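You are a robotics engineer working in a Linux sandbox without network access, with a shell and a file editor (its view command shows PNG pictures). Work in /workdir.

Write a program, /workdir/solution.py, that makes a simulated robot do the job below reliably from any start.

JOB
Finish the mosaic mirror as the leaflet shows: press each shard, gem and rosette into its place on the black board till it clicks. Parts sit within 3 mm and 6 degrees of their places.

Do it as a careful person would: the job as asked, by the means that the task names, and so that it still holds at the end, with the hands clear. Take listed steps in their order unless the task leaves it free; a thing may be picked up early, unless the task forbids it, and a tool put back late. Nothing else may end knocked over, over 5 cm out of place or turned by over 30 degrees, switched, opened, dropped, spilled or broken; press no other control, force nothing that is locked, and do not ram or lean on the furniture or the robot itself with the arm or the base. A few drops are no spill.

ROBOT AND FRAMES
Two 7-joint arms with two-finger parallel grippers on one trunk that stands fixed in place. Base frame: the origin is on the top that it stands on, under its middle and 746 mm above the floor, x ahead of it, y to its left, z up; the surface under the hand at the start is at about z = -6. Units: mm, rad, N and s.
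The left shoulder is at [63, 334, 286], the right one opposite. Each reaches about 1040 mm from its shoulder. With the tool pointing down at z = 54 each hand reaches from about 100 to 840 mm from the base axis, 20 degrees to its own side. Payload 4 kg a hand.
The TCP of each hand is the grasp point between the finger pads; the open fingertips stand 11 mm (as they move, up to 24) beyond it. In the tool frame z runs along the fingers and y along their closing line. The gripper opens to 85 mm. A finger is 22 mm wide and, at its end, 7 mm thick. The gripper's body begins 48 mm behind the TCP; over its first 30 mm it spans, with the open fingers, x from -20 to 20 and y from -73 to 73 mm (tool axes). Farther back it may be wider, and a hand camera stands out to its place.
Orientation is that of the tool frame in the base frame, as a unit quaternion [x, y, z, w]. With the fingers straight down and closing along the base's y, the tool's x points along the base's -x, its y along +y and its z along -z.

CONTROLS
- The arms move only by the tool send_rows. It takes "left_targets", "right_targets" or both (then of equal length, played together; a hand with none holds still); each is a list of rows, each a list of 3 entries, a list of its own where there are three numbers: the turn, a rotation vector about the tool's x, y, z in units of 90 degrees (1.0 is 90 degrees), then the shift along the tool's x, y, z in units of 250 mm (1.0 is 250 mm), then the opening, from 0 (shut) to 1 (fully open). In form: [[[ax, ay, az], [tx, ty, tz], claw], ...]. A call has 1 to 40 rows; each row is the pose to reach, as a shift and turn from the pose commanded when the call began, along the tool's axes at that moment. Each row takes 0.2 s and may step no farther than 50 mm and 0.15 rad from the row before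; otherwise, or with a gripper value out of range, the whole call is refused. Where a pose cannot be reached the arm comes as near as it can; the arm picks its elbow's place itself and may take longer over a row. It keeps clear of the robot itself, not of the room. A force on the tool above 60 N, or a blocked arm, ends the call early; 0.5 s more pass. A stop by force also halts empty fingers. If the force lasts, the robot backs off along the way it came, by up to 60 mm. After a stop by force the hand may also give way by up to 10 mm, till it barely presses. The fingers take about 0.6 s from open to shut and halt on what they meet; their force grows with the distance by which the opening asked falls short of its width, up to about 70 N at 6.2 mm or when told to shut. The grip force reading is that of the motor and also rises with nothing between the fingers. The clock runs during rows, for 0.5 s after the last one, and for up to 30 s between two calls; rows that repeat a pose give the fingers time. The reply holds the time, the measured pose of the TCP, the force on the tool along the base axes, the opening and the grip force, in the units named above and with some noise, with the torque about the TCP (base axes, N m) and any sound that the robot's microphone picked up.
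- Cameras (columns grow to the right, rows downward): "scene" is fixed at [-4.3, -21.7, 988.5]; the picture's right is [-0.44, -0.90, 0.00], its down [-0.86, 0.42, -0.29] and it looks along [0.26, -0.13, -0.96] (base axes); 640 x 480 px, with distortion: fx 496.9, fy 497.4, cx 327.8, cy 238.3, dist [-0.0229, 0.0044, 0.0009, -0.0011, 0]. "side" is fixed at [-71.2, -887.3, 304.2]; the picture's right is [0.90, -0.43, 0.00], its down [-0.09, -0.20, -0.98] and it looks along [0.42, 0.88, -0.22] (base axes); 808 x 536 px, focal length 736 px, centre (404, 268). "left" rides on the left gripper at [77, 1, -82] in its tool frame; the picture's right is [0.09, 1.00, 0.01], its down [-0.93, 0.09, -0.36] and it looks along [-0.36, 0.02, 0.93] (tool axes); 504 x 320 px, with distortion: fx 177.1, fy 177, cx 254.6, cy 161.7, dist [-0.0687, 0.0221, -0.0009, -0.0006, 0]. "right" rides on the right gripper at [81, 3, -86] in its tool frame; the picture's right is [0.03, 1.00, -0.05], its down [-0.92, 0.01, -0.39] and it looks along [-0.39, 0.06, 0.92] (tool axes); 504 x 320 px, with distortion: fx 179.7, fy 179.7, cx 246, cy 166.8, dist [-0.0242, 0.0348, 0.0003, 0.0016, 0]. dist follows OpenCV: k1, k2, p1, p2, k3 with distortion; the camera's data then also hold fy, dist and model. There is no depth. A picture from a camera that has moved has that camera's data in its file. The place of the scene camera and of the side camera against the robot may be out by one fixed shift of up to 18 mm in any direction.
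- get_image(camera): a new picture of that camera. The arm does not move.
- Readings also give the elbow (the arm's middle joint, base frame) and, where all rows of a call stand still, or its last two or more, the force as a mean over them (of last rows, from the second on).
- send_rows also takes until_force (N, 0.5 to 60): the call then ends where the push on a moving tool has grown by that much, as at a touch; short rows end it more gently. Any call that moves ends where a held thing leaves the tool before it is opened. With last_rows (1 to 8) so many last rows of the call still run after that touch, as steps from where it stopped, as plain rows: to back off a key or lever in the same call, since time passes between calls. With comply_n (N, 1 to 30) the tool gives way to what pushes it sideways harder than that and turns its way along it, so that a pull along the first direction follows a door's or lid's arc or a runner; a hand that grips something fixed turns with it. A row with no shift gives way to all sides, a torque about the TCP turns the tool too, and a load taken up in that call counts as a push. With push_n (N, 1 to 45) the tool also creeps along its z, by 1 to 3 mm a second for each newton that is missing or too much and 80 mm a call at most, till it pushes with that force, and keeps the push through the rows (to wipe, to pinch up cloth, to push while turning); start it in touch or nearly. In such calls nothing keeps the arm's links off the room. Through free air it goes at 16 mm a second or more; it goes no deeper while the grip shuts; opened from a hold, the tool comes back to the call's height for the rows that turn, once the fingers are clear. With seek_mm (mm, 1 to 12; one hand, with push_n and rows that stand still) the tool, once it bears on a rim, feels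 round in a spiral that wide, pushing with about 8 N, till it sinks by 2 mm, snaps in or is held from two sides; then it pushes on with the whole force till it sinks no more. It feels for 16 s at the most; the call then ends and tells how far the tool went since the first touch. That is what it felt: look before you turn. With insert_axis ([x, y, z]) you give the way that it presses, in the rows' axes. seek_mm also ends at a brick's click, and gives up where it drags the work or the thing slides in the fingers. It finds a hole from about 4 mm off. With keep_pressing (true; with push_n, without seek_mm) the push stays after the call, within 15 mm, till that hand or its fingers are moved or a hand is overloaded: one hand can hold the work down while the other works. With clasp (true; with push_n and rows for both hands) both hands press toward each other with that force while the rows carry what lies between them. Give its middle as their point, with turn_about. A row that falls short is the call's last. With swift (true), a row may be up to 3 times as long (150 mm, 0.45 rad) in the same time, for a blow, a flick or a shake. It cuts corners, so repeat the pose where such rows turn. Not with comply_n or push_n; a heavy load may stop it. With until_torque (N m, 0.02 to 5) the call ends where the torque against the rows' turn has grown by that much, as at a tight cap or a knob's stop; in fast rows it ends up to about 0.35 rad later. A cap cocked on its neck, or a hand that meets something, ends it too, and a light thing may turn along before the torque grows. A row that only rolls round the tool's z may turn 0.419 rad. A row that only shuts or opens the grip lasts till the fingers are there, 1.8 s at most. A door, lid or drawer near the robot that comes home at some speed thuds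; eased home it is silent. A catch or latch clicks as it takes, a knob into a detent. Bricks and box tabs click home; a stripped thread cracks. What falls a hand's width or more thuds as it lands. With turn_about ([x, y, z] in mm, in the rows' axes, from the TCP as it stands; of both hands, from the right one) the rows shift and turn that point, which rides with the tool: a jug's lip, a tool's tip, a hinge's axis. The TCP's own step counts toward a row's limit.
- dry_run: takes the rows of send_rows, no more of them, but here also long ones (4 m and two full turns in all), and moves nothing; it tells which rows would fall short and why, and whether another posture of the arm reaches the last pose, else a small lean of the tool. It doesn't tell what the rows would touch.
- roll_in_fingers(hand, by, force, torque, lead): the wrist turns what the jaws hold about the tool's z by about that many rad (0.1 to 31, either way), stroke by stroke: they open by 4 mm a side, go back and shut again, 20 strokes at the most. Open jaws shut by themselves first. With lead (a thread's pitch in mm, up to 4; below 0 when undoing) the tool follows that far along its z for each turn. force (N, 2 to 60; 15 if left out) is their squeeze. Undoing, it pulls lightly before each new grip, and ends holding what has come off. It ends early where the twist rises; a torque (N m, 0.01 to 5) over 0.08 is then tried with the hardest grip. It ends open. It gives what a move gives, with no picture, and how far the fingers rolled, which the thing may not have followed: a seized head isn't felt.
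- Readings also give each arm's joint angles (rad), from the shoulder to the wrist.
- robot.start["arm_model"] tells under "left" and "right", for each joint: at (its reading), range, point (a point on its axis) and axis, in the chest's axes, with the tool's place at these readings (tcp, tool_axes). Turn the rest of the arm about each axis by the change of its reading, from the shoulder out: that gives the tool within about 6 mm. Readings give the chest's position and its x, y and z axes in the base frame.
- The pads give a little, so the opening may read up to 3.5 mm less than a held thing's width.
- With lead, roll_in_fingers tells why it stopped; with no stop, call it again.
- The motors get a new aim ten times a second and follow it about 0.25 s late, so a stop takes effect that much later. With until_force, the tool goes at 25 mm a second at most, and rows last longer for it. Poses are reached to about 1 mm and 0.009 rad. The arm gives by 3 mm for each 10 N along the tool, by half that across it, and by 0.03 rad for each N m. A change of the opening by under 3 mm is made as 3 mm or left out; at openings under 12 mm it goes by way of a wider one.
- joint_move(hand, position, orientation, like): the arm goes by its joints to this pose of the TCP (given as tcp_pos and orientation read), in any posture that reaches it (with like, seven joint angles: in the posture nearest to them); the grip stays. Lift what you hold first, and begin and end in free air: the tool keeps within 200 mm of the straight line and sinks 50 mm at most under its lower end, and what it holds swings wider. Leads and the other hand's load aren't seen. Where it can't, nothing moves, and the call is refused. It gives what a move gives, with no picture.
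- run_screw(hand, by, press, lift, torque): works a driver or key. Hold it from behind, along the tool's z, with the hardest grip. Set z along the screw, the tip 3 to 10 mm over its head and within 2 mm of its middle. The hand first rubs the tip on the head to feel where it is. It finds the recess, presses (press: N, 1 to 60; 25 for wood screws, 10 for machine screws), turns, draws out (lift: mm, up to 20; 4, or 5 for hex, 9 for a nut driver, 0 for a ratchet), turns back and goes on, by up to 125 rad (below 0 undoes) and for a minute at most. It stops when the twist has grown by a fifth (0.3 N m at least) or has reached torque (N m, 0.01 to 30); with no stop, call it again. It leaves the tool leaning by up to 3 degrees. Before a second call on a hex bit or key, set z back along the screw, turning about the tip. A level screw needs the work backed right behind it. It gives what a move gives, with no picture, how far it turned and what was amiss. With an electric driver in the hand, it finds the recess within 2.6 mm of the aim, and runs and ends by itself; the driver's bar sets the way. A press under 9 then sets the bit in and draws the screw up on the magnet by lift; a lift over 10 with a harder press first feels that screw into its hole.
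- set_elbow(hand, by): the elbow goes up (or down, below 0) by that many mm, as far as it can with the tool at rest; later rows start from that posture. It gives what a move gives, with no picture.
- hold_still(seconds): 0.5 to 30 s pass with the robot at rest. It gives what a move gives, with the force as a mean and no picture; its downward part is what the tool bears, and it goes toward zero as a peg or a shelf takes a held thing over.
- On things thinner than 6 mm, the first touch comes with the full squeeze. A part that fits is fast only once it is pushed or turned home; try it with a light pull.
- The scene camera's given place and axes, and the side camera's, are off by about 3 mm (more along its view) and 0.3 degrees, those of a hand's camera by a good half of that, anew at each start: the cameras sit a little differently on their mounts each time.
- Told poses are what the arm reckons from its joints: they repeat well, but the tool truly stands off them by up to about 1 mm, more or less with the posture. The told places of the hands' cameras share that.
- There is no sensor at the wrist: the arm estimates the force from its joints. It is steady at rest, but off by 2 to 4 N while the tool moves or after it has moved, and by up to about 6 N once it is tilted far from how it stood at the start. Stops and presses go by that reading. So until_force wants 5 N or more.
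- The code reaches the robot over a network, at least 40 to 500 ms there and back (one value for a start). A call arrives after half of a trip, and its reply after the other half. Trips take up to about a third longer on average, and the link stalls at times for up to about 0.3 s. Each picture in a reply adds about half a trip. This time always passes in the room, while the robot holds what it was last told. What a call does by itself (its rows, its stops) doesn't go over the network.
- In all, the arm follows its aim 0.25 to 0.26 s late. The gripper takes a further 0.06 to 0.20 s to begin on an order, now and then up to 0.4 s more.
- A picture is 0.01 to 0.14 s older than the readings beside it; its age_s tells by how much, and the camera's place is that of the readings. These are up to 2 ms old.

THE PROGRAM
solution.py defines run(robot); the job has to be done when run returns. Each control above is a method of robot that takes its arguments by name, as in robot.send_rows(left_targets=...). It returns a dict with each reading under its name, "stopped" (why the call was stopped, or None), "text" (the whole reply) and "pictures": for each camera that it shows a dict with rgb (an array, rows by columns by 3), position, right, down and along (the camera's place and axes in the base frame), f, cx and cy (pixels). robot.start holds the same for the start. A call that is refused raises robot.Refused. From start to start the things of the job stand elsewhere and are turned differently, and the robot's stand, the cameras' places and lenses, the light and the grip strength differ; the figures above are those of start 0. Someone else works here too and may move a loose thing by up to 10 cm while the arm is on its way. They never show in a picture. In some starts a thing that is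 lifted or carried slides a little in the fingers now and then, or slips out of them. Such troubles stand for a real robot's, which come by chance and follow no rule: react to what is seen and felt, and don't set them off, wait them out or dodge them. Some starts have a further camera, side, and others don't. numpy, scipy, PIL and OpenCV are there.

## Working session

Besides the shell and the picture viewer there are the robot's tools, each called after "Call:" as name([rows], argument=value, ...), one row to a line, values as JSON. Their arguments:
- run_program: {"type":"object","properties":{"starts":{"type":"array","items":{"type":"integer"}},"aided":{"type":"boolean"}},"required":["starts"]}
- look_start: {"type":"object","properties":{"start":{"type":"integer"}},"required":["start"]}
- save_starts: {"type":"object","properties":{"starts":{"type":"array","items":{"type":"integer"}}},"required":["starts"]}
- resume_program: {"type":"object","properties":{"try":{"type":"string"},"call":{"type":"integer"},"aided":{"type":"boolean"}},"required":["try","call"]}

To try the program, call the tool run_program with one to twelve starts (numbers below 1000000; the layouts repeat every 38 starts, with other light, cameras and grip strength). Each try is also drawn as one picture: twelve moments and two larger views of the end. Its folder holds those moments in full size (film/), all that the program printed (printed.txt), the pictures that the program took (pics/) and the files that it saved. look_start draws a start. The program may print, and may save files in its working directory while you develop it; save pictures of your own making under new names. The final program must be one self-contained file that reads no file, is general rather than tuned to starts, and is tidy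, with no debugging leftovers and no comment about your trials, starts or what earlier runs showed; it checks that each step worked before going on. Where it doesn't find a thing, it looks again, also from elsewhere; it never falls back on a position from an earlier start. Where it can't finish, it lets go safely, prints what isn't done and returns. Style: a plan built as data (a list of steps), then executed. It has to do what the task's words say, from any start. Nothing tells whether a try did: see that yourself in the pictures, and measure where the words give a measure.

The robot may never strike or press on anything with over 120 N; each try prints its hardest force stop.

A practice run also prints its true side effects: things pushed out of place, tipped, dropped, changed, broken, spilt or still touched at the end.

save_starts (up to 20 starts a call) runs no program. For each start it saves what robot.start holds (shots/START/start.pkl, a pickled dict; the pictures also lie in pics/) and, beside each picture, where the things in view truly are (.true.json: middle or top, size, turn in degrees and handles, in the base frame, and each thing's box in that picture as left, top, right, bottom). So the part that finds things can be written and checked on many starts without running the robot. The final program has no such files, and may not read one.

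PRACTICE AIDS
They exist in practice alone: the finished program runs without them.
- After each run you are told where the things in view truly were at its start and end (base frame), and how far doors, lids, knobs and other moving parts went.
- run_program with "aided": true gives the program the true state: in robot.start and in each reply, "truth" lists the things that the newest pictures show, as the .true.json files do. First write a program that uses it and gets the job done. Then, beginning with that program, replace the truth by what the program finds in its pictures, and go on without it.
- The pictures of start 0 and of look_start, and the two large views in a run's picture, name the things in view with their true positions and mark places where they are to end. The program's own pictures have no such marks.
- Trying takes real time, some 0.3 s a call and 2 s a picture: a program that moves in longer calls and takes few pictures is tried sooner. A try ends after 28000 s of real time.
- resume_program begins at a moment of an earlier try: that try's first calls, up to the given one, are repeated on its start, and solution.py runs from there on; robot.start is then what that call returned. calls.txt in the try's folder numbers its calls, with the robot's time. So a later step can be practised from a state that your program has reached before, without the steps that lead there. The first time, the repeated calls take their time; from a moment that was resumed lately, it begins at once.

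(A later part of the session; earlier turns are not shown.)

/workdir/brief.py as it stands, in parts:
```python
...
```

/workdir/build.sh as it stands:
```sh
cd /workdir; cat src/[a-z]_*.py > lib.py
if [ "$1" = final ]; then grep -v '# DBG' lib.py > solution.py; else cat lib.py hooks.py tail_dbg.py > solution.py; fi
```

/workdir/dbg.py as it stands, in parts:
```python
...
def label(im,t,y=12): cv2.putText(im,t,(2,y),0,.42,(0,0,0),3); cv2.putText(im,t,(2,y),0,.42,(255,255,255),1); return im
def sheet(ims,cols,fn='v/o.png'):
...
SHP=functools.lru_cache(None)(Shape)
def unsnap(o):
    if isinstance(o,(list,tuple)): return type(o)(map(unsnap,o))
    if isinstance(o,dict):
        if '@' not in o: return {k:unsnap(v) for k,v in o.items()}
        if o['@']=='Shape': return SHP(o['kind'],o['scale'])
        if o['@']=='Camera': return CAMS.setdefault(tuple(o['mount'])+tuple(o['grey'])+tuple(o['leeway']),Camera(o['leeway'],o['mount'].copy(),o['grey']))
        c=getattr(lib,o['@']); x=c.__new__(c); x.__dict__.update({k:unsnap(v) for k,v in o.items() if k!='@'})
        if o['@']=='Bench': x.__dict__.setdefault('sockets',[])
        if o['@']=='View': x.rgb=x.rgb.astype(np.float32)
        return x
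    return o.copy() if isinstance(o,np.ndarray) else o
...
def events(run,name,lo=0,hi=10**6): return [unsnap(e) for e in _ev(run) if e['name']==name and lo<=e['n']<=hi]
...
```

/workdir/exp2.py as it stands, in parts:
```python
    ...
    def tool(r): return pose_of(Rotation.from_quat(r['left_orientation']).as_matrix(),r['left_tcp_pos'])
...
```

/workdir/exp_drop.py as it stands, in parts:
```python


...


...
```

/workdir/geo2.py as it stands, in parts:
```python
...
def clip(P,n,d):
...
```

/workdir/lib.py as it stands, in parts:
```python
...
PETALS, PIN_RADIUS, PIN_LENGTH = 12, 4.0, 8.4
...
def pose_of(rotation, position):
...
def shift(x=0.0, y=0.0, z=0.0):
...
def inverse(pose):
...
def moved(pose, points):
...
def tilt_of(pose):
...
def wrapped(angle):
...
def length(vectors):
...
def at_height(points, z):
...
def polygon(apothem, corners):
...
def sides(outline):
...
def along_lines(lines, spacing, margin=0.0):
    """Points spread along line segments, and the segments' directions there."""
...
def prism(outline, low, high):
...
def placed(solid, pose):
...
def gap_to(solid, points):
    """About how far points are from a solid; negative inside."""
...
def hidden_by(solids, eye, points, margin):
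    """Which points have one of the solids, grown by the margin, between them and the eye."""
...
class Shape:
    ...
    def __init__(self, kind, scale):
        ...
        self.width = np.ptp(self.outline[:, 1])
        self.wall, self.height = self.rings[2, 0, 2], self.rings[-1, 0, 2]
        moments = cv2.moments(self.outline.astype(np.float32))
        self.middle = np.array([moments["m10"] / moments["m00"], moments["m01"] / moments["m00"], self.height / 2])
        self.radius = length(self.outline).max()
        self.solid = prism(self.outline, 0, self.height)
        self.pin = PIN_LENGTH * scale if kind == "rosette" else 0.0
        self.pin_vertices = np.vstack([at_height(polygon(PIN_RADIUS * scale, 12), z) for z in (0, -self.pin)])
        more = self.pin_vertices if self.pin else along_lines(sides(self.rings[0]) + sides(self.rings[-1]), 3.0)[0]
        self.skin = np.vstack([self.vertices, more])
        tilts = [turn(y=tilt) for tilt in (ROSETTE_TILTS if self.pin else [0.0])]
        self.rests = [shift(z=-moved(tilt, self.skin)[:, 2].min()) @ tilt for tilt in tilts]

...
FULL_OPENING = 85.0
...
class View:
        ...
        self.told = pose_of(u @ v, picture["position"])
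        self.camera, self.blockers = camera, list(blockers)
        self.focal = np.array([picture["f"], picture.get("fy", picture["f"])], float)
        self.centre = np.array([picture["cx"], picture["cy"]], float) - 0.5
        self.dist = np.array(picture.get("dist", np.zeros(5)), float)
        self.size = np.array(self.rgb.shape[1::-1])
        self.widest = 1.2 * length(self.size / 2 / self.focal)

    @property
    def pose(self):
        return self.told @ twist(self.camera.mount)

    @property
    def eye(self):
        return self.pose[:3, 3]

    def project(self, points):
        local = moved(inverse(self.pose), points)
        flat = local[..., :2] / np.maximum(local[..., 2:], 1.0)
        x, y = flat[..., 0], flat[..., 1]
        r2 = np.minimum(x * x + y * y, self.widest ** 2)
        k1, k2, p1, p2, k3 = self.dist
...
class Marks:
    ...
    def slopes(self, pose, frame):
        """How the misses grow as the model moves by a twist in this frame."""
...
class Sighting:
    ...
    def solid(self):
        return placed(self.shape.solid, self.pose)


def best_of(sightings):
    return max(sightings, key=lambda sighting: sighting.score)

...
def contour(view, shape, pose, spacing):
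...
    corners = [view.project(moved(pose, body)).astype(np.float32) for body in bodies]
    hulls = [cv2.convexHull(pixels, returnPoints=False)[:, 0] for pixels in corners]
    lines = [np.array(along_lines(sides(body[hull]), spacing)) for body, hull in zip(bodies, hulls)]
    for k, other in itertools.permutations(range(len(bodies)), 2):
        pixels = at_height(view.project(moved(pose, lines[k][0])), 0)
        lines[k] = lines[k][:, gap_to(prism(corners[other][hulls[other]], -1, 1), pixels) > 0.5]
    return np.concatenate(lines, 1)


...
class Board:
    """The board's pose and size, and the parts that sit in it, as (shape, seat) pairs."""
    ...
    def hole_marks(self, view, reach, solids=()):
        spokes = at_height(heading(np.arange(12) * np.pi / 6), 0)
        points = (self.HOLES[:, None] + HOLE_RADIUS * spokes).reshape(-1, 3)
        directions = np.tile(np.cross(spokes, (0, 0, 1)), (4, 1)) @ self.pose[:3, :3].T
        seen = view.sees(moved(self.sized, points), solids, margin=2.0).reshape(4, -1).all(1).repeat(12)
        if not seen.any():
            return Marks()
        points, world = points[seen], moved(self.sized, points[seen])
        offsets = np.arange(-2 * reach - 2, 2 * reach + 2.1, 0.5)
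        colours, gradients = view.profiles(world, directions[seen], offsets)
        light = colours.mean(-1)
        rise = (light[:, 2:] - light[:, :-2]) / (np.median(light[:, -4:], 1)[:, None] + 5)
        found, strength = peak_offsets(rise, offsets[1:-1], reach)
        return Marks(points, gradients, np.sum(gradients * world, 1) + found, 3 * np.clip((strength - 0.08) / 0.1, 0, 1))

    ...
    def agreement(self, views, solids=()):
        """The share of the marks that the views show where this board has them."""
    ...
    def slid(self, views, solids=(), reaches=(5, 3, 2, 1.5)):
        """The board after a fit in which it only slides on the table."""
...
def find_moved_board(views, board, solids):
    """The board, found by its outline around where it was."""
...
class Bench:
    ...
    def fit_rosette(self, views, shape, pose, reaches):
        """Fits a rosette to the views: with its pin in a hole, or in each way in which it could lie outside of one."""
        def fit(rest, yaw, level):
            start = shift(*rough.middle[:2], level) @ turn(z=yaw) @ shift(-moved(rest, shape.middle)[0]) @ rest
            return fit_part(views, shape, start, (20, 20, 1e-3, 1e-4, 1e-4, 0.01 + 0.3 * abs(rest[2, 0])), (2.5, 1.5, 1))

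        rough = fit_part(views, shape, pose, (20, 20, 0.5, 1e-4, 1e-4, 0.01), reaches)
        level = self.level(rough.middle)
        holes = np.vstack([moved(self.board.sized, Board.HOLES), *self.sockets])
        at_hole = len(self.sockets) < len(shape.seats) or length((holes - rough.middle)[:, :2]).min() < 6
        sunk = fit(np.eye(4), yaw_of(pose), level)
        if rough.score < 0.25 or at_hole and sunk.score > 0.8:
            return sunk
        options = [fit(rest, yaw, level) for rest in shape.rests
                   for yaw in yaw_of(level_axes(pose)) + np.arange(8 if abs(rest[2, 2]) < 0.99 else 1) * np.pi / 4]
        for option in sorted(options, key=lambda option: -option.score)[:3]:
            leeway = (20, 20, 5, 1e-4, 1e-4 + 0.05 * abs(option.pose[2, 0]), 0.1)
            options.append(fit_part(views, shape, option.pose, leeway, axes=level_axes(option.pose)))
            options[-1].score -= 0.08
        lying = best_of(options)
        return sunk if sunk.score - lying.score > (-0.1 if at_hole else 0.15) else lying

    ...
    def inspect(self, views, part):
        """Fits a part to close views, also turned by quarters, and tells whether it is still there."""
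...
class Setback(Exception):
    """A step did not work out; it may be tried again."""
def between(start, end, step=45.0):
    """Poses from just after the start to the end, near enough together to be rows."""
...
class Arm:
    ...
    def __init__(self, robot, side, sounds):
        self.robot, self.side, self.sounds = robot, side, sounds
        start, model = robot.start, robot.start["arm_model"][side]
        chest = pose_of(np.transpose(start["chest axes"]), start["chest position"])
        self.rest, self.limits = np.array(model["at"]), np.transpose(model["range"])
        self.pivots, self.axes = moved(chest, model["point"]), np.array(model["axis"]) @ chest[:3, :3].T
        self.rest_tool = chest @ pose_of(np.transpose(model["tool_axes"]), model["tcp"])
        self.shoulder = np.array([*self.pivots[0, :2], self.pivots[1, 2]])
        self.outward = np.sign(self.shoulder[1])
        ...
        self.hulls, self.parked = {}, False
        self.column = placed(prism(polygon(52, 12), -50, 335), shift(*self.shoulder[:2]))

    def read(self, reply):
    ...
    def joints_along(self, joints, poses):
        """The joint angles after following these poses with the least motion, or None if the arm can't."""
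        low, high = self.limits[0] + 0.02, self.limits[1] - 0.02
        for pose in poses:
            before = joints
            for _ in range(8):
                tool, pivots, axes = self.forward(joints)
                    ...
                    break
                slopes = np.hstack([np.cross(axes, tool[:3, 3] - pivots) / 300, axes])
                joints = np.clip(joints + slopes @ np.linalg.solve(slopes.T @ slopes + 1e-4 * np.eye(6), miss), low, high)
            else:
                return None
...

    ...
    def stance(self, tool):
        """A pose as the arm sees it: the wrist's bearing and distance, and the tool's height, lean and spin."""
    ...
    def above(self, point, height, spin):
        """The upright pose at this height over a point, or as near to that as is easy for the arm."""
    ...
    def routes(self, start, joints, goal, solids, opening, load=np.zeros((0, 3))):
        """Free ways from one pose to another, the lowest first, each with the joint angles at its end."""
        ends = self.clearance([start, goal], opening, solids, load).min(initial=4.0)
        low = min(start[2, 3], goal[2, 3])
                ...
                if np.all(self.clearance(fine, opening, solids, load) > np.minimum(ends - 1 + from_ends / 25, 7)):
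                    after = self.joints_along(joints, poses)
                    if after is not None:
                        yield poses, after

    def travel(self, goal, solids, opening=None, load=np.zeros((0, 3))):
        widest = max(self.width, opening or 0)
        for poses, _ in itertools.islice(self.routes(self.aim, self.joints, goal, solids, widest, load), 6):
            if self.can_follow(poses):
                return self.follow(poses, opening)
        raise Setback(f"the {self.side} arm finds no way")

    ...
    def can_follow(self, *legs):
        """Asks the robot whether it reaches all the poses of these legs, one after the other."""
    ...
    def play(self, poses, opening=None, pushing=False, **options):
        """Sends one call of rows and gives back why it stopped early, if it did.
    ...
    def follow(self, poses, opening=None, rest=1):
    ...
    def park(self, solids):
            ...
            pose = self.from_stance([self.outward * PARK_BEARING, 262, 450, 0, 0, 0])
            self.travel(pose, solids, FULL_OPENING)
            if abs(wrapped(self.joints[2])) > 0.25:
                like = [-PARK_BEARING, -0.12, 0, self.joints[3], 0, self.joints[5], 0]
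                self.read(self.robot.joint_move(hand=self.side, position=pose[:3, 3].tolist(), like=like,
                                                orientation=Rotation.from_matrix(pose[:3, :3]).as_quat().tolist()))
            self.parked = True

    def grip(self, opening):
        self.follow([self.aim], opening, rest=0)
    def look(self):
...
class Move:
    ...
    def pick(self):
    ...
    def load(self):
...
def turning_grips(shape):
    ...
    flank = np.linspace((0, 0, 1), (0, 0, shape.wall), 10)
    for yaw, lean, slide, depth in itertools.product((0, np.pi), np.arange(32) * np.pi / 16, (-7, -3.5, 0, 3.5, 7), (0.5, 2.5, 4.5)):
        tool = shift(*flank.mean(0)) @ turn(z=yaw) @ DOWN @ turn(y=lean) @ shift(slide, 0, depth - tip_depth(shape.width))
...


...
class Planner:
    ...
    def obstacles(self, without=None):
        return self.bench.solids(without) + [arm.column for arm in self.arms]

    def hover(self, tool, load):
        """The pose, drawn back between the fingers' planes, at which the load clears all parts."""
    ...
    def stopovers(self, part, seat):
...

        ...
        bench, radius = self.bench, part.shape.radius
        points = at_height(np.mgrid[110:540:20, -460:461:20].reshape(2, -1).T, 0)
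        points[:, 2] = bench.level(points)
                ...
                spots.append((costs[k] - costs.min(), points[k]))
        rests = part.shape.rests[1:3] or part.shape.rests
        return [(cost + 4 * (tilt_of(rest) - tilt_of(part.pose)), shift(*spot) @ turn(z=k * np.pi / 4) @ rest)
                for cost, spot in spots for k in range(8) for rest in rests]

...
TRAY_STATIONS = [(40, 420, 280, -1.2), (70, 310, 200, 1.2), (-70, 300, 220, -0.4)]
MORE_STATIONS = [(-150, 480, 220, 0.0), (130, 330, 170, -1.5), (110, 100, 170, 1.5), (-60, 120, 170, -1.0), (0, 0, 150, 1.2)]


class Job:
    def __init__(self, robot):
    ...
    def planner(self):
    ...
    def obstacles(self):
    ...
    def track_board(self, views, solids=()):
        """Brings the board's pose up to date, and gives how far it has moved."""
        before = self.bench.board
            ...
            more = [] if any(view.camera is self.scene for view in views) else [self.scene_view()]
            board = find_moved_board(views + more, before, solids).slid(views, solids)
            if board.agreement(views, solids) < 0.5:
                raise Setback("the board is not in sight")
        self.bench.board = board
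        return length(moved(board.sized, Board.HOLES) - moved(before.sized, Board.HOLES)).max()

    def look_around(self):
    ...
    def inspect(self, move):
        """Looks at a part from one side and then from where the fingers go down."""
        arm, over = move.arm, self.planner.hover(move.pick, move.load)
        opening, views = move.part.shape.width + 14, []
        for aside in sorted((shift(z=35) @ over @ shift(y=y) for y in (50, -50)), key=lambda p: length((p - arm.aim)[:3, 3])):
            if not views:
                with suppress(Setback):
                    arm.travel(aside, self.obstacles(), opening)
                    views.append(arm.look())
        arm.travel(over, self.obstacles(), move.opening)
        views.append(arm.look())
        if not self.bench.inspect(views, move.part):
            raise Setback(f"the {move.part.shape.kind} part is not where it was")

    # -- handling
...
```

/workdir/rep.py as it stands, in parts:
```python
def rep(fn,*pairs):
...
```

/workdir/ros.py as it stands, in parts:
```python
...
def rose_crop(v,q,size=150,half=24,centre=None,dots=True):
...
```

View /workdir/v/o.png

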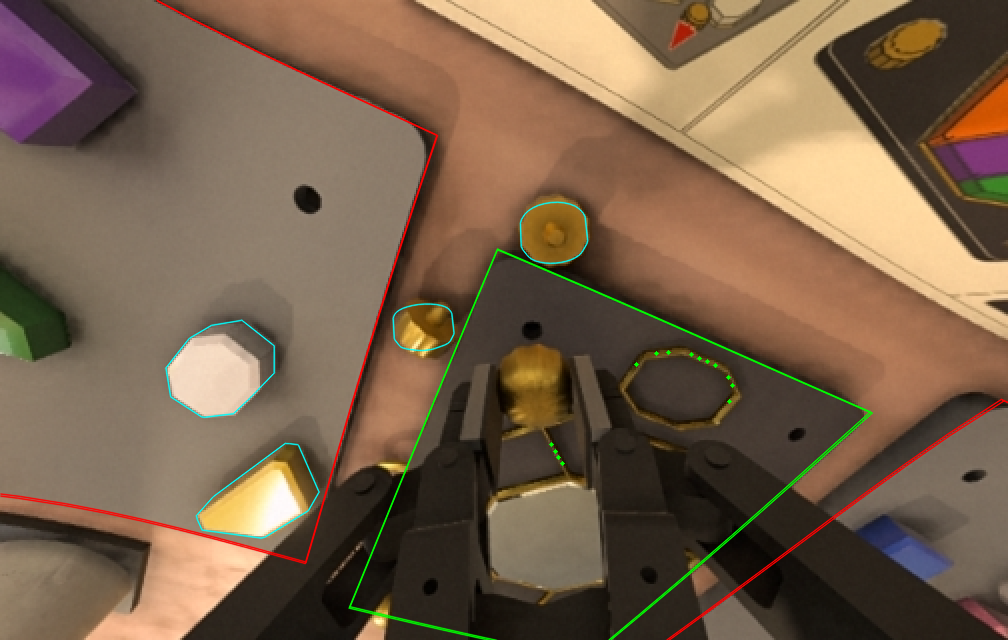

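```bash
cd /workdir && python - <<'EOF'
from rep import rep
rep('src/c_parts.py',
'''    """Points of a part that form its outline in a view, and the outline's directions. A toppled rosette shows its pin."""
    bodies = [shape.vertices] + [shape.pin_vertices] * bool(Sighting(shape, pose).toppled)
    corners = [view.project(moved(pose, body)).astype(np.float32) for body in bodies]
    hulls = [cv2.convexHull(pixels, returnPoints=False)[:, 0] for pixels in corners]
    lines = [np.array(along_lines(sides(body[hull]), spacing)) for body, hull in zip(bodies, hulls)]
    for k, other in itertools.permutations(range(len(bodies)), 2):
        pixels = at_height(view.project(moved(pose, lines[k][0])), 0)
        lines[k] = lines[k][:, gap_to(prism(corners[other][hulls[other]], -1, 1), pixels) > 0.5]
    return np.concatenate(lines, 1)
''','''    """Points of a part that form its outline in a view, and the outline's directions. A toppled rosette shows its pin."""
    def outline(vertices, covers=()):
        hull = cv2.convexHull(view.project(moved(pose, vertices)).astype(np.float32), returnPoints=False)[:, 0]
        lines = np.array(along_lines(sides(vertices[hull]), spacing))
        return lines[:, ~hidden_by(covers, moved(inverse(pose), view.eye), lines[0], -0.3)]

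    if not Sighting(shape, pose).toppled:
        return outline(shape.vertices)
    return np.hstack([outline(shape.vertices, [shape.pin_solid]), outline(shape.pin_vertices, [shape.solid])])
''')
rep('src/a_kit.py',"""        more = self.pin_vertices if""","""        self.pin_solid = prism(polygon(PIN_RADIUS * scale, 12), -self.pin, 0)
        more = self.pin_vertices if""")
rep('src/d_board.py',""", solids, margin=2.0).reshape(4, -1).all(1).repeat(12)""",""", solids, margin=2.0)""")
rep('src/e_room.py',
"""        holes = np.vstack([moved(self.board.sized, Board.HOLES), *self.sockets])
        at_hole = len(self.sockets) < len(shape.seats) or length((holes - rough.middle)[:, :2]).min() < 6
""","""        at_hole = len(self.sockets) < len(shape.seats) or rough.is_over([*self.sockets, *self.board.holes])
""")
rep('src/c_parts.py',"""        return placed(self.shape.solid, self.pose)
""","""        return placed(self.shape.solid, self.pose)

    def is_over(self, points):
        return any(length((point - self.middle)[:2]) < 6 for point in points)
""")
rep('src/d_board.py',"""    @property
    def table(self):""","""    @property
    def holes(self):
        return moved(self.sized, self.HOLES)

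    @property
    def table(self):""")
rep('src/f_arm.py',
"""        low, high = self.limits[0] + 0.02, self.limits[1] - 0.02
        for pose in poses:
            before = joints
""","""        low, high = self.limits[0] + 0.02, self.limits[1] - 0.02
        for pose in poses:
            before, free = joints, np.ones(7, bool)
""",
"""                slopes = np.hstack([np.cross(axes, tool[:3, 3] - pivots) / 300, axes])
                joints = np.clip(joints + slopes @ np.linalg.solve(slopes.T @ slopes + 1e-4 * np.eye(6), miss), low, high)
""","""                slopes = np.hstack([np.cross(axes, tool[:3, 3] - pivots) / 300, axes]) * np.where(free, 1, 0.3)[:, None]
                step = slopes @ np.linalg.solve(slopes.T @ slopes + 1e-4 * np.eye(6), miss) * np.where(free, 1, 0.3)
                joints = np.clip(joints + step, low, high)
                free = (joints > low) & (joints < high)
""") if 0 else None
rep('src/f_arm.py',
"""        self.column = placed(prism(polygon(52, 12), -50, 335), shift(*self.shoulder[:2]))
""","""        self.column = [placed(prism(polygon(radius, 12), low, high), shift(*self.shoulder[:2]))
                       for radius, low, high in ((52, -50, 335), (80, 335, 760))]
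""",
'''        """Free ways from one pose to another, the lowest first, each with the joint angles at its end."""
''','''        """Free ways from one pose to another, the lowest first.

        Given the joint angles at the start, only those that the arm can follow, each with the angles at its end.
        """
''',
"""                    after = self.joints_along(joints, poses)
                    if after is not None:
                        yield poses, after
""","""                    after = None if joints is None else self.joints_along(joints, poses)
                    if joints is None or after is not None:
                        yield poses, after
""",
"""        widest = max(self.width, opening or 0)
        for poses, _ in itertools.islice(self.routes(self.aim, self.joints, goal, solids, widest, load), 6):
            if self.can_follow(poses):
                return self.follow(poses, opening)
""","""        \"\"\"Goes to a pose by a free way. Near a joint's limit the robot may follow one that the model here does not.\"\"\"
        widest = max(self.width, opening or 0)
        for joints in (self.joints, None):
            for poses, _ in itertools.islice(self.routes(self.aim, joints, goal, solids, widest, load), 6):
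                if self.can_follow(poses):
                    return self.follow(poses, opening)
""",
"""            self.travel(pose, solids, FULL_OPENING)
            if abs(wrapped(self.joints[2])) > 0.25:
""","""            try:
                self.travel(pose, solids, FULL_OPENING)
            except Setback:
                self.play(between(self.aim, self.above(self.tool[:3, 3], 400, self.stance(self.tool)[5])))
                if self.tool[2, 3] < 350:
                    raise
            if abs(wrapped(self.joints[2])) > 0.25 or length((self.tool - pose)[:3, 3]) > 20:
""",
"""as_quat().tolist()))
            self.parked = True""","""as_quat().tolist()))
            self.aim, self.parked = self.tool, True""")
rep('src/g_plan.py',"[arm.column for arm in self.arms]","[solid for arm in self.arms for solid in arm.column]",
"np.mgrid[110:540:20,","np.mgrid[150:540:20,",
"(-7, -3.5, 0, 3.5, 7), (0.5, 2.5, 4.5)):","range(-6, 7, 2), (0.5, 2.5, 4.5)):",
"""        rests = part.shape.rests[1:3] or part.shape.rests
""","""        rests = [shift(z=2) @ rest for rest in part.shape.rests[1:3]] or part.shape.rests
""")
rep('src/h_job.py',
"""            board = find_moved_board(views + more, before, solids).slid(views, solids)
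            if board.agreement(views, solids) < 0.5:
                raise Setback("the board is not in sight")
        self.bench.board = board
        return length(moved(board.sized, Board.HOLES) - moved(before.sized, Board.HOLES)).max()
""","""            board = find_moved_board(views + more, before, solids).slid(views, solids)
            if board.agreement(views, solids) < 0.5 and length(board.holes - before.holes).max() > 5:
                raise Setback("the board is not in sight")
        self.bench.board = board
""",
'''"""Brings the board's pose up to date, and gives how far it has moved."""''','''"""Brings the board's pose up to date."""''',
'''        """Looks at a part from one side and then from where the fingers go down."""
        arm, over = move.arm, self.planner.hover(move.pick, move.load)
        opening, views = move.part.shape.width + 14, []
        for aside in sorted((shift(z=35) @ over @ shift(y=y) for y in (50, -50)), key=lambda p: length((p - arm.aim)[:3, 3])):
            if not views:
                with suppress(Setback):
                    arm.travel(aside, self.obstacles(), opening)
                    views.append(arm.look())
        arm.travel(over, self.obstacles(), move.opening)
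        views.append(arm.look())
        if not self.bench.inspect(views, move.part):
            raise Setback(f"the {move.part.shape.kind} part is not where it was")
''','''        """Looks at a part from the side, at a stray rosette from two sides, and then from where the fingers go down."""
        arm, part, views = move.arm, move.part, []
        stray = bool(part.shape.pin) and not part.is_over(self.bench.sockets)
        centred, opening = pose_of(move.pick[:3, :3], part.middle), part.shape.width + 14
        nearer = np.copysign(1, moved(inverse(centred), arm.aim[:3, 3])[1])
        for (x, y, z), side in itertools.product(SIDE_STATIONS[not stray:], (nearer, -nearer)):
            if len(views) < 1 + stray:
                with suppress(Setback):
                    arm.travel(centred @ shift(x, side * y, z), self.obstacles(), opening)
                    views.append(arm.look())
        arm.travel(self.planner.hover(move.pick, move.load), self.obstacles(), move.opening or opening)
        views.append(arm.look())
        if not self.bench.inspect(views, part):
            raise Setback(f"the {part.shape.kind} part is not where it was")
''',
"""(0, 0, 150, 1.2)]
""","""(0, 0, 150, 1.2)]
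# Places from which to look at a part, along the tool's axes.
SIDE_STATIONS = [(-40, 135, -65), (-10, 50, -85)]
""")
EOF
sh build.sh; python undefined.py lib.py
sed -i "s/        if o\['@'\]=='Bench'/        if o['@']=='Arm' and not isinstance(x.column,list): x.column=[x.column]\n&/" dbg.py; python t24.py | grep 'tilt 3'
cat > t26.py <<'EOF'
from ros import *
for n,(b,views,p),q in pickle.load(open('roses.pkl','rb')):
    p.shape=SHP('rosette',p.shape.scale); ok=b.inspect(views,p); print(n,'%.1f>%.1f %.2f'%(tilt_of(q.pose),tilt_of(p.pose),p.score),end=' | ')
EOF
python t26.py
```

```text
0 [284.9 -32.6] tilt 3.1: lay l c3.7 L1.0/0.6 ->1.6 (1s) lay l c8.5 L0.0/0.8 ->0.8 (0s) fit r c4.2 L0.6/0.2 ->0.0 (0s)
0 [232.4  86.4] tilt 3.1: lay r c3.2 L1.0/0.6 ->1.6 (1s) lay r c8.6 L0.0/0.8 ->0.8 (0s) fit r c2.8 L0.8/0.0 ->0.0 (0s)
2 [ 366.  -167.9] tilt 3.1: lay r c3.2 L1.0/0.6 ->1.6 (1s) lay l c8.6 L0.2/0.6 ->0.8 (0s) fit l c4.1 L0.6/0.2 ->0.0 (0s)
2 [ 420.4 -215.9] tilt 3.1: lay r c3.6 L0.8/0.8 ->1.6 (1s) lay l c8.5 L0.0/0.8 ->0.8 (0s) fit r c5.0 L0.6/0.2 ->0.0 (0s)
7 [260.3  97.5] tilt 3.1: lay r c3.1 L1.0/0.6 ->1.6 (1s) lay r c9.0 L0.0/0.8 ->0.8 (0s) fit l c4.1 L0.8/0.0 ->0.0 (0s)
7 [268.8 188. ] tilt 3.1: lay l c4.0 L0.6/1.0 ->1.6 (1s) lay l c8.5 L0.0/0.8 ->0.8 (0s) fit r c4.6 L0.6/0.2 ->0.0 (0s)
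2:230 0.0>0.0 0.77 | 2:253 1.6>1.6 0.56 | 2:260 0.8>0.0 0.72 | 2:304 3.1>3.1 0.51 | 2:322 0.8>0.8 0.65 | 2:340 0.8>0.8 0.61 | 2:498 1.6>1.6 0.68 | 7:184 0.8>0.8 0.80 | 7:193 0.0>0.0 0.69 | 7:262 1.6>1.6 0.75 | 7:280 0.8>0.8 0.83 | 7:349 0.8>0.8 0.80 | 7:399 3.1>0.8 0.82 | 7:412 3.1>3.1 0.83 | 7:450 3.1>0.0 0.82 | 7:463 0.8>0.8 0.89 | 7:473 3.1>3.1 0.69 | 7:482 0.0>0.8 0.83 | 7:511 0.0>0.0 0.84 | 7:538 0.0>0.0 0.80 | 7:680 3.1>3.1 0.75 | 7:689 0.8>0.8 0.90 | 7:698 0.0>0.0 0.76 | 7:707 0.8>0.8 0.86 | 7:735 0.8>0.8 0.80 | 7:744 0.8>0.8 0.84 | 7:753 0.8>0.8 0.84 | 9:115 0.8>0.8 0.73 | 9:124 0.0>0.0 0.74 | 9:133 0.8>0.8 0.73 | 9:142 1.6>1.6 0.63 | 9:164 3.1>3.1 0.63 | 9:185 1.6>1.6 0.68 | 9:205 0.8>0.8 0.79 | 9:276 0.8>0.8 0.72 | 9:348 0.0>0.0 0.74 | 9:393 0.8>0.8 0.67 | 9:428 0.8>0.8 0.63 | 9:437 0.8>0.8 0.57 | 9:509 0.0>0.0 0.66 | 
```

```bash
cd /workdir && python - <<'EOF'
from rep import rep
rep('src/h_job.py',"move.opening or opening)","move.opening)")
EOF
sh build.sh; (cat lib.py exp_drop.py; echo 'LEAFLET = [("rosette",) * 4]'; cat hooks.py tail_dbg.py) | sed 's/tries=8/tries=3/' > solution.py
```

```text
(no output)
```

Call:
run_program(starts=[2,7,9])

```text
start 2: the program ran to its end; ended at 847 s after 406 calls; force stops 1, the hardest at 60 N; side effects: none; picture: runs/016_start2/film.png
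truly, at the start (base frame, mm): black mirror board middle [309.0, 47.0, 4.0], turned 7.0 degrees; blue shard middle [411.0, -159.0, 16.0], turned 133.0 degrees; yellow shard middle [254.0, 209.0, 16.0], turned -23.0 degrees; pink shard middle [384.0, -288.0, 16.0], turned 46.0 degrees; teal shard middle [309.0, -306.0, 16.0], turned -91.0 degrees; orange shard middle [184.0, -222.0, 3.0], turned 19.0 degrees; purple shard middle [435.0, 331.0, 16.0], turned -115.0 degrees; green shard middle [333.0, 360.0, 16.0], turned 9.0 degrees; red shard middle [183.0, 419.0, 14.0], turned -20.0 degrees; white gem middle [339.0, 248.0, 16.0], turned 71.0 degrees; white gem middle [506.0, -200.0, 16.0], turned 114.0 degrees; gold rosette middle [417.0, 398.0, 11.0], turned 65.0 degrees; gold rosette middle [480.0, -147.0, 11.0], turned 143.0 degrees; gold rosette middle [435.0, 237.0, 11.0], turned 107.0 degrees; gold rosette middle [497.0, -308.0, 11.0], turned 68.0 degrees; second shard tray middle [381.0, -239.0, 1.0], turned -84.0 degrees
truly, at the end (base frame, mm): black mirror board middle [312.0, 43.0, 4.0], turned 8.0 degrees; blue shard middle [412.0, -158.0, 16.0], turned 133.0 degrees; yellow shard middle [254.0, 209.0, 16.0], turned -23.0 degrees; pink shard middle [394.0, -283.0, 16.0], turned 46.0 degrees; teal shard middle [310.0, -306.0, 16.0], turned -91.0 degrees; orange shard middle [184.0, -222.0, 3.0], turned 19.0 degrees; purple shard middle [435.0, 331.0, 16.0], turned -115.0 degrees; green shard middle [333.0, 360.0, 16.0], turned 9.0 degrees; red shard middle [183.0, 419.0, 14.0], turned -20.0 degrees; white gem middle [339.0, 248.0, 16.0], turned 71.0 degrees; white gem middle [506.0, -200.0, 16.0], turned 114.0 degrees; gold rosette middle [432.0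, 129.0, 13.0], turned 129.0 degrees; gold rosette middle [196.0, -66.0, 13.0], turned 141.0 degrees; gold rosette middle [173.0, 92.0, 13.0], turned -175.0 degrees; gold rosette middle [455.0, -29.0, 13.0], turned -47.0 degrees
[77] press in rosette 1: dropped on purpose
[153] press in rosette 2: dropped on purpose
[224] press in rosette 3: dropped on purpose
[304] press in rosette 4: dropped on purpose
[406] The mosaic mirror is finished.

start 7: the program ran to its end; ended at 1000 s after 554 calls; force stops 0; side effects: none; picture: runs/016_start7/film.png
truly, at the start (base frame, mm): black mirror board middle [322.0, -98.0, 4.0], turned -69.0 degrees; blue shard middle [434.0, -296.0, 14.0], turned 143.0 degrees; yellow shard middle [265.0, 104.0, 14.0], turned -133.0 degrees; pink shard middle [333.0, 230.0, 14.0], turned -82.0 degrees; teal shard middle [329.0, -409.0, 14.0], turned 46.0 degrees; orange shard middle [276.0, -352.0, 13.0], turned 141.0 degrees; purple shard middle [336.0, 159.0, 14.0], turned 66.0 degrees; green shard middle [431.0, -413.0, 14.0], turned -89.0 degrees; red shard middle [152.0, 190.0, 8.0], turned 74.0 degrees; white gem middle [414.0, 216.0, 14.0], turned -177.0 degrees; white gem middle [557.0, -315.0, 3.0], turned 166.0 degrees; gold rosette middle [387.0, 280.0, 10.0], turned -55.0 degrees; gold rosette middle [484.0, -260.0, 10.0], turned 45.0 degrees; gold rosette middle [430.0, 148.0, 10.0], turned 114.0 degrees; gold rosette middle [519.0, -393.0, 10.0], turned -69.0 degrees; blue shorts middle [358.0, 458.0, 33.0], its own corners (two of the hem, then the upper outer ends) [[357.0, 504.0, 1.0], [233.0, 464.0, 1.0], [260.0, 363.0, 5.0], [410.0, 374.0, 2.0]], the middle of its top edge [289.0, 419.0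, 1.0], 18% lying open
truly, at the end (base frame, mm): black mirror board middle [318.0, -104.0, 4.0], turned -71.0 degrees; blue shard middle [434.0, -296.0, 14.0], turned 143.0 degrees; yellow shard middle [265.0, 104.0, 14.0], turned -133.0 degrees; pink shard middle [332.0, 230.0, 14.0], turned -82.0 degrees; teal shard middle [329.0, -409.0, 14.0], turned 46.0 degrees; orange shard middle [276.0, -352.0, 13.0], turned 141.0 degrees; purple shard middle [336.0, 159.0, 14.0], turned 66.0 degrees; green shard middle [431.0, -413.0, 14.0], turned -89.0 degrees; red shard middle [152.0, 190.0, 8.0], turned 74.0 degrees; white gem middle [414.0, 216.0, 14.0], turned -177.0 degrees; white gem middle [557.0, -315.0, 3.0], turned 166.0 degrees; gold rosette middle [337.0, 21.0, 12.0], turned -12.0 degrees; gold rosette middle [410.0, -190.0, 12.0], turned 141.0 degrees; gold rosette middle [208.0, -24.0, 12.0], turned -153.0 degrees; gold rosette middle [111.0, -215.0, 6.0], turned 29.0 degrees; blue shorts middle [351.0, 476.0, 30.0], its own corners (two of the hem, then the upper outer ends) [[346.0, 523.0, 1.0], [225.0, 472.0, 1.0], [261.0, 374.0, 5.0], [408.0, 398.0, 1.0]], the middle of its top edge [286.0, 433.0, 1.0], 18% lying open
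[80] press in rosette 1: dropped on purpose
[166] press in rosette 2: dropped on purpose
[259] press in rosette 3: dropped on purpose
[458] press in rosette 4: there is no way to take the part
[503] press in rosette 4: there is no way to take the part
[551] press in rosette 4: dropped on purpose
[554] Not done: press in rosette 4; move the hands clear

start 9: the program ran to its end; ended at 1034 s after 500 calls; force stops 1, the hardest at 81 N; side effects: none; picture: runs/016_start9/film.png
truly, at the start (base frame, mm): black mirror board middle [337.0, -9.0, 0.0], turned -101.0 degrees; blue shard middle [410.0, 218.0, 10.0], turned 124.0 degrees; yellow shard middle [250.0, 227.0, 10.0], turned 12.0 degrees; pink shard middle [282.0, -312.0, 10.0], turned 170.0 degrees; teal shard middle [175.0, -321.0, 10.0], turned 84.0 degrees; orange shard middle [163.0, -220.0, 10.0], turned 22.0 degrees; purple shard middle [324.0, -222.0, 10.0], turned -5.0 degrees; green shard middle [429.0, 307.0, 10.0], turned 151.0 degrees; red shard middle [279.0, 410.0, 5.0], turned 95.0 degrees; white gem middle [505.0, 212.0, 10.0], turned -178.0 degrees; white gem middle [405.0, -322.0, 10.0], turned 37.0 degrees; gold rosette middle [512.0, 315.0, 6.0], turned 15.0 degrees; gold rosette middle [411.0, -223.0, 6.0], turned -76.0 degrees; gold rosette middle [484.0, 165.0, 6.0], turned -54.0 degrees; gold rosette middle [382.0, -374.0, 6.0], turned -37.0 degrees; first shard tray middle [398.0, 259.0, -4.0], turned -101.0 degrees
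truly, at the end (base frame, mm): black mirror board middle [339.0, -10.0, 0.0], turned -100.0 degrees; blue shard middle [410.0, 218.0, 10.0], turned 123.0 degrees; yellow shard middle [250.0, 227.0, 10.0], turned 12.0 degrees; pink shard middle [282.0, -312.0, 10.0], turned 170.0 degrees; teal shard middle [175.0, -321.0, 10.0], turned 84.0 degrees; orange shard middle [163.0, -220.0, 10.0], turned 22.0 degrees; purple shard middle [322.0, -222.0, 10.0], turned -7.0 degrees; green shard middle [429.0, 306.0, 10.0], turned 151.0 degrees; red shard middle [279.0, 411.0, 5.0], turned 95.0 degrees; white gem middle [505.0, 212.0, 10.0], turned -178.0 degrees; white gem middle [405.0, -322.0, 10.0], turned 37.0 degrees; gold rosette middle [274.0, 126.0, 8.0], turned 48.0 degrees; gold rosette middle [382.0, -143.0, 8.0], turned -91.0 degrees; gold rosette middle [423.0, 101.0, 8.0], turned -70.0 degrees; gold rosette middle [233.0, -118.0, 8.0], turned 169.0 degrees; purple t-shirt middle [362.0, -549.0, 30.0], its own corners (two of the hem, then the upper outer ends) [[382.0, -471.0, -4.0], [385.0, -549.0, -4.0], [262.0, -547.0, -5.0], [445.0, -503.0, -3.0]], the middle of its top edge [293.0, -630.0, -4.0], 17% lying open
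[79] press in rosette 1: dropped on purpose
[152] press in rosette 2: dropped on purpose
[240] press in rosette 3: dropped on purpose
[313] press in rosette 4: dropped on purpose
[390] press in rosette 4: the rosette part is not where it was
[500] The mosaic mirror is finished.
```

```bash
cd /workdir && python brief.py 016 | cut -c1-150 | grep -v dropped
```

```text
runs/016_start2 
[70]rose fit r (435,238,15) s0.85 c0.9
[117]rose fit r (196,120,23) s0.71 tilt0.80 c2.9 |h0.63 0.2,-0.,-0 co-0.4,-0.6,7.5 so-6.3,-0.2,1. SNAP50 |s0.66 0.2,-0.3,-0.
[146]rose fit l (417,399,15) s0.78 c0.5
[194]rose fit l (448,270,23) s0.63 c0.4 |h0.58 0.8,-0.,-0 co-0.2,-0.8,2. SNAP22 |s0.68 -1.2,0.7,-0.
[217]rose fit l (480,-146,15) s0.76 c0.3
[272]rose fit r (340,-87,8) s0.75 tilt0.80 c3.7 |h0.66 1.8,0.,0 co0.3,0.,2.6 SNAP52 |s0.74 -0.2,0.4,-0.
[297]rose fit r (497,-308,15) s0.84 c0.5
[346]rose fit l (497,-299,21) s0.72 tilt0.80 c2.9 |h0.56 -0.7,0.,-0 co-0.1,-0.7,7.5 so0.4,-10.4,7.1 |h0.59 0.7,-0.,-0 co0.3,-0.3,7.1 so-2.8,1.5,6.7 |h
[385]rose fit r (453,-22,23) s0.64 tilt0.80 c3.0 |h0.67 0.,0.,-0 co-0.7,-0.4,2.3 SNAP48 |s0.68 -0.2,-0.2,-0.
[406]The mosaic mirror is finished.
[406]cpu 148 s
runs/016_start7 
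[73]rose fit r (430,149,13) s0.89 c0.3
[133]rose fit l (386,280,13) s0.91 c0.4 |h0.72 0.1,-2.5,-0 co0.1,0.3,-0.4 SNAP21 |s0.78 0.,0.5,0.
[159]rose fit r (484,-259,13) s0.86 c0.3
[206]rose lay r (416,-170,19) s0.77 tilt1.57 lean0.98 c3.6
[227]rose fit r (492,-161,8) s0.80 tilt0.80 lean0.39 c7.6 |h0.68 0.1,0.,-0 co0.7,-0.2,7.1 so-2.,-1.5,1.3 SNAP43 |s0.83 0.3,0.1,0.
[252]rose fit r (519,-393,13) s0.90 c0.5
[312]rose lay l (501,51,7) s0.71 tilt1.57 lean1.37 c3.5......
[339]rose lay l (150,-57,8) s0.68 tilt0.80 lean0.98 c10.8......
[366]rose lay l (149,-54,8) s0.69 tilt0.80 lean0.79 c15.7
[404]rose fit l (170,43,10) s0.85 c0.3 |h0.44 -0.1,-2.9,0 co-0.6,0.1,4.8 so-1.7,3.5,5.1
[435]rose fit r (204,-20,20) s0.69 tilt0.80 lean0.20 c3.8 |h0.77 0.,-0.,-0 co-0.1,-0.8,6.5 so1.5,-3.2,1.7 SNAP38 |s0.85 0.4,-0.,0....
[458]press in rosette 4: there is no way to take the part................
[503]press in rosette 4: there is no way to take the part
[544]rose lay l (-4,-90,7) s0.66 tilt1.57 lean1.37 c3.6
[554]Not done: press in rosette 4; move the hands clear
[554]cpu 240 s
runs/016_start9 
[72]rose fit r (484,165,9) s0.84 c0.3
[120]rose fit r (470,149,18) s0.73 c0.3 |h0.42 -0.1,-2.5,-0 co0.1,0.2,-0.5 SNAP16 |s0.64 0.1,0.1,0.
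[145]rose fit l (411,-223,9) s0.84 c0.3
[206]rose fit l (400,-200,16) s0.74 tilt0.80 c2.6 |h0.59 -0.,0.,-0 co-0.3,-0.4,8.2 so-0.4,-0.,2.8 SNAP47 |s0.59 -0.2,0.,-0.
[233]rose fit l (512,315,9) s0.89 c0.5
[281]rose fit l (502,298,18) s0.75 c0.4 |h0.66 0.,-0.3,0 SNAP-2 co-0.2,-0.4,0.4 |s0.7 -0.4,-0.8,-0.
[306]rose fit r (382,-374,9) s0.84 c0.7
[355]rose fit l (429,-233,16) s0.68 tilt0.80 c2.7 |h0.67 -0.,-3.1,-0 co-0.1,0.1,7.3 so-0.2,-1.5,7. |h0.65 0.2,0.,-0 co0.1,1.2,7.3 so-2.4,5.7,7.5 |h0.6
[390]press in rosette 4: the rosette part is not where it was
[432]rose lay l (230,-98,11) s0.57 tilt3.14 lean2.16 c3.1...
[456]rose lay l (223,-176,15) s0.72 tilt1.57 lean1.18 c8.6
[477]rose fit l (228,-178,16) s0.78 tilt0.80 lean0.20 c3.8 |h0.63 -0.,-0.6,-0 co-0.6,0.2,1.7 SNAP51 |s0.56 -0.1,-0.1,-0.
[500]The mosaic mirror is finished.
[500]cpu 187 s
```

```bash
cd /workdir && cat > stops.py <<'EOF'
"""stops.py run : calls stopped by overload, big elbow swings"""
from dbg import *
import sys
for d in sorted(x for a in sys.argv[1:] for x in glob.glob('runs/'+a+'*')):
    st,calls=pickle.load(open(d+'/calls.pkl','rb')); last=st
    for n,(nm,k,r) in enumerate(calls,1):
        if isinstance(r,str) or nm!='send_rows': continue
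        h='left' if 'left_targets' in k else 'right'
        if r['stopped'] and 'until_force' not in k: print(d[5:],n,{a:b for a,b in k.items() if 'targets' not in a and a!='insert_axis'},r[h+'_tcp_pos'],r['stopped'][:130])
        if r[h+'_elbow'][2]<400: print(d[5:],n,'elbow',r[h+'_elbow'],r[h+'_tcp_pos'])
EOF
python stops.py 016 | cut -c1-230 | head -30
python - <<'EOF'
from ros import *
data=[];ims=[]
for r in ('016_start2','016_start7','016_start9'):
    for e in events(r,'inspect'):
        b,views,p=e['after']
        if p.is_over(b.sockets) or not e['result']: continue
        data.append((r[-1]+':'+str(e['n']),e['args'],p))
        for v in (views*3)[:3]: ims.append(label(rose_crop(v,p,130,26),f"{r[-1]}:{e['n']} {tilt_of(p.pose):.1f} {p.score:.2f}"))
pickle.dump(data,open('roses2.pkl','wb')); print(len(ims)); sheet(ims,12)
EOF
```

```text
016_start2 112 elbow [260.9, 38.0, 322.6] [164.3, 252.0, 96.5]
016_start2 336 {} [575.8, -175.7, 89.7] stopped in row 31 (left hand): the force on the tool passed its limit at 60 N (the readings are from after the stop); the commande
016_start2 387 elbow [443.0, -470.0, 391.9] [461.6, -33.1, 64.2]
016_start2 388 elbow [448.0, -467.0, 374.0] [460.2, -33.0, 37.1]
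016_start2 389 elbow [448.0, -467.0, 374.0] [460.3, -33.2, 37.3]
016_start2 390 elbow [442.9, -468.1, 393.1] [460.9, -33.3, 63.8]
016_start7 219 elbow [436.0, -486.7, 389.1] [556.1, -295.2, 53.9]
016_start7 222 elbow [468.2, -263.0, 366.0] [556.0, -23.1, 58.6]
016_start7 230 elbow [459.0, -425.1, 381.9] [504.2, -162.0, 27.1]
016_start7 231 elbow [458.2, -424.9, 382.8] [504.0, -161.9, 27.1]
016_start7 238 {'push_n': 12, 'seek_mm': 4} [422.7, -177.2, 38.2] stopped in row 2 (right hand): it sank and bears again, or is held from two sides; the commanded pose is now the measured one
016_start7 394 {} [158.1, 214.7, 67.2] stopped in row 24 (left hand): the arm was blocked (upper arm on something outside); the commanded pose is now the measured one
016_start7 394 elbow [291.0, 678.0, 341.9] [158.1, 214.7, 67.2]
016_start7 396 {} [182.9, 208.3, 64.4] stopped in row 5 (left hand): the arm was blocked (upper arm on something outside); the commanded pose is now the measured one
016_start7 396 elbow [304.0, 668.9, 342.1] [182.9, 208.3, 64.4]
016_start7 398 {} [185.5, 203.2, 63.3] stopped in row 4 (left hand): the arm was blocked (upper arm on something outside); the commanded pose is now the measured one
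016_start7 398 elbow [311.1, 663.0, 342.0] [185.5, 203.2, 63.3]
016_start7 400 {} [198.2, 193.0, 62.2] stopped in row 4 (left hand): the arm was blocked (upper arm on something outside); the commanded pose is now the measured one
016_start7 400 elbow [324.0, 654.1, 341.0] [198.2, 193.0, 62.2]
016_start7 402 elbow [441.9, 506.0, 311.8] [180.0, 54.0, 65.6]
016_start7 446 {'push_n': 12, 'seek_mm': 4} [205.1, -28.5, 38.1] stopped in row 2 (right hand): it sank and bears again, or is held from two sides; the commanded pose is now the measured one
016_start9 196 {} [508.8, -82.4, 48.9] stopped in row 25 (left hand): the force on the tool passed its limit at 81 N (the readings are from after the stop); the commande
016_start9 217 {'push_n': 12, 'seek_mm': 4} [377.7, -142.4, 32.9] stopped in row 2 (left hand): it sank and bears again, or is held from two sides; the commanded pose is now the measured one
016_start9 434 elbow [470.0, 236.0, 302.1] [243.8, -96.8, 58.0]
016_start9 435 elbow [468.9, 230.8, 284.9] [244.5, -97.1, 29.3]
016_start9 436 elbow [468.9, 232.1, 285.0] [244.6, -97.0, 29.5]
016_start9 437 elbow [468.9, 235.1, 305.9] [244.5, -96.3, 57.4]
69
```

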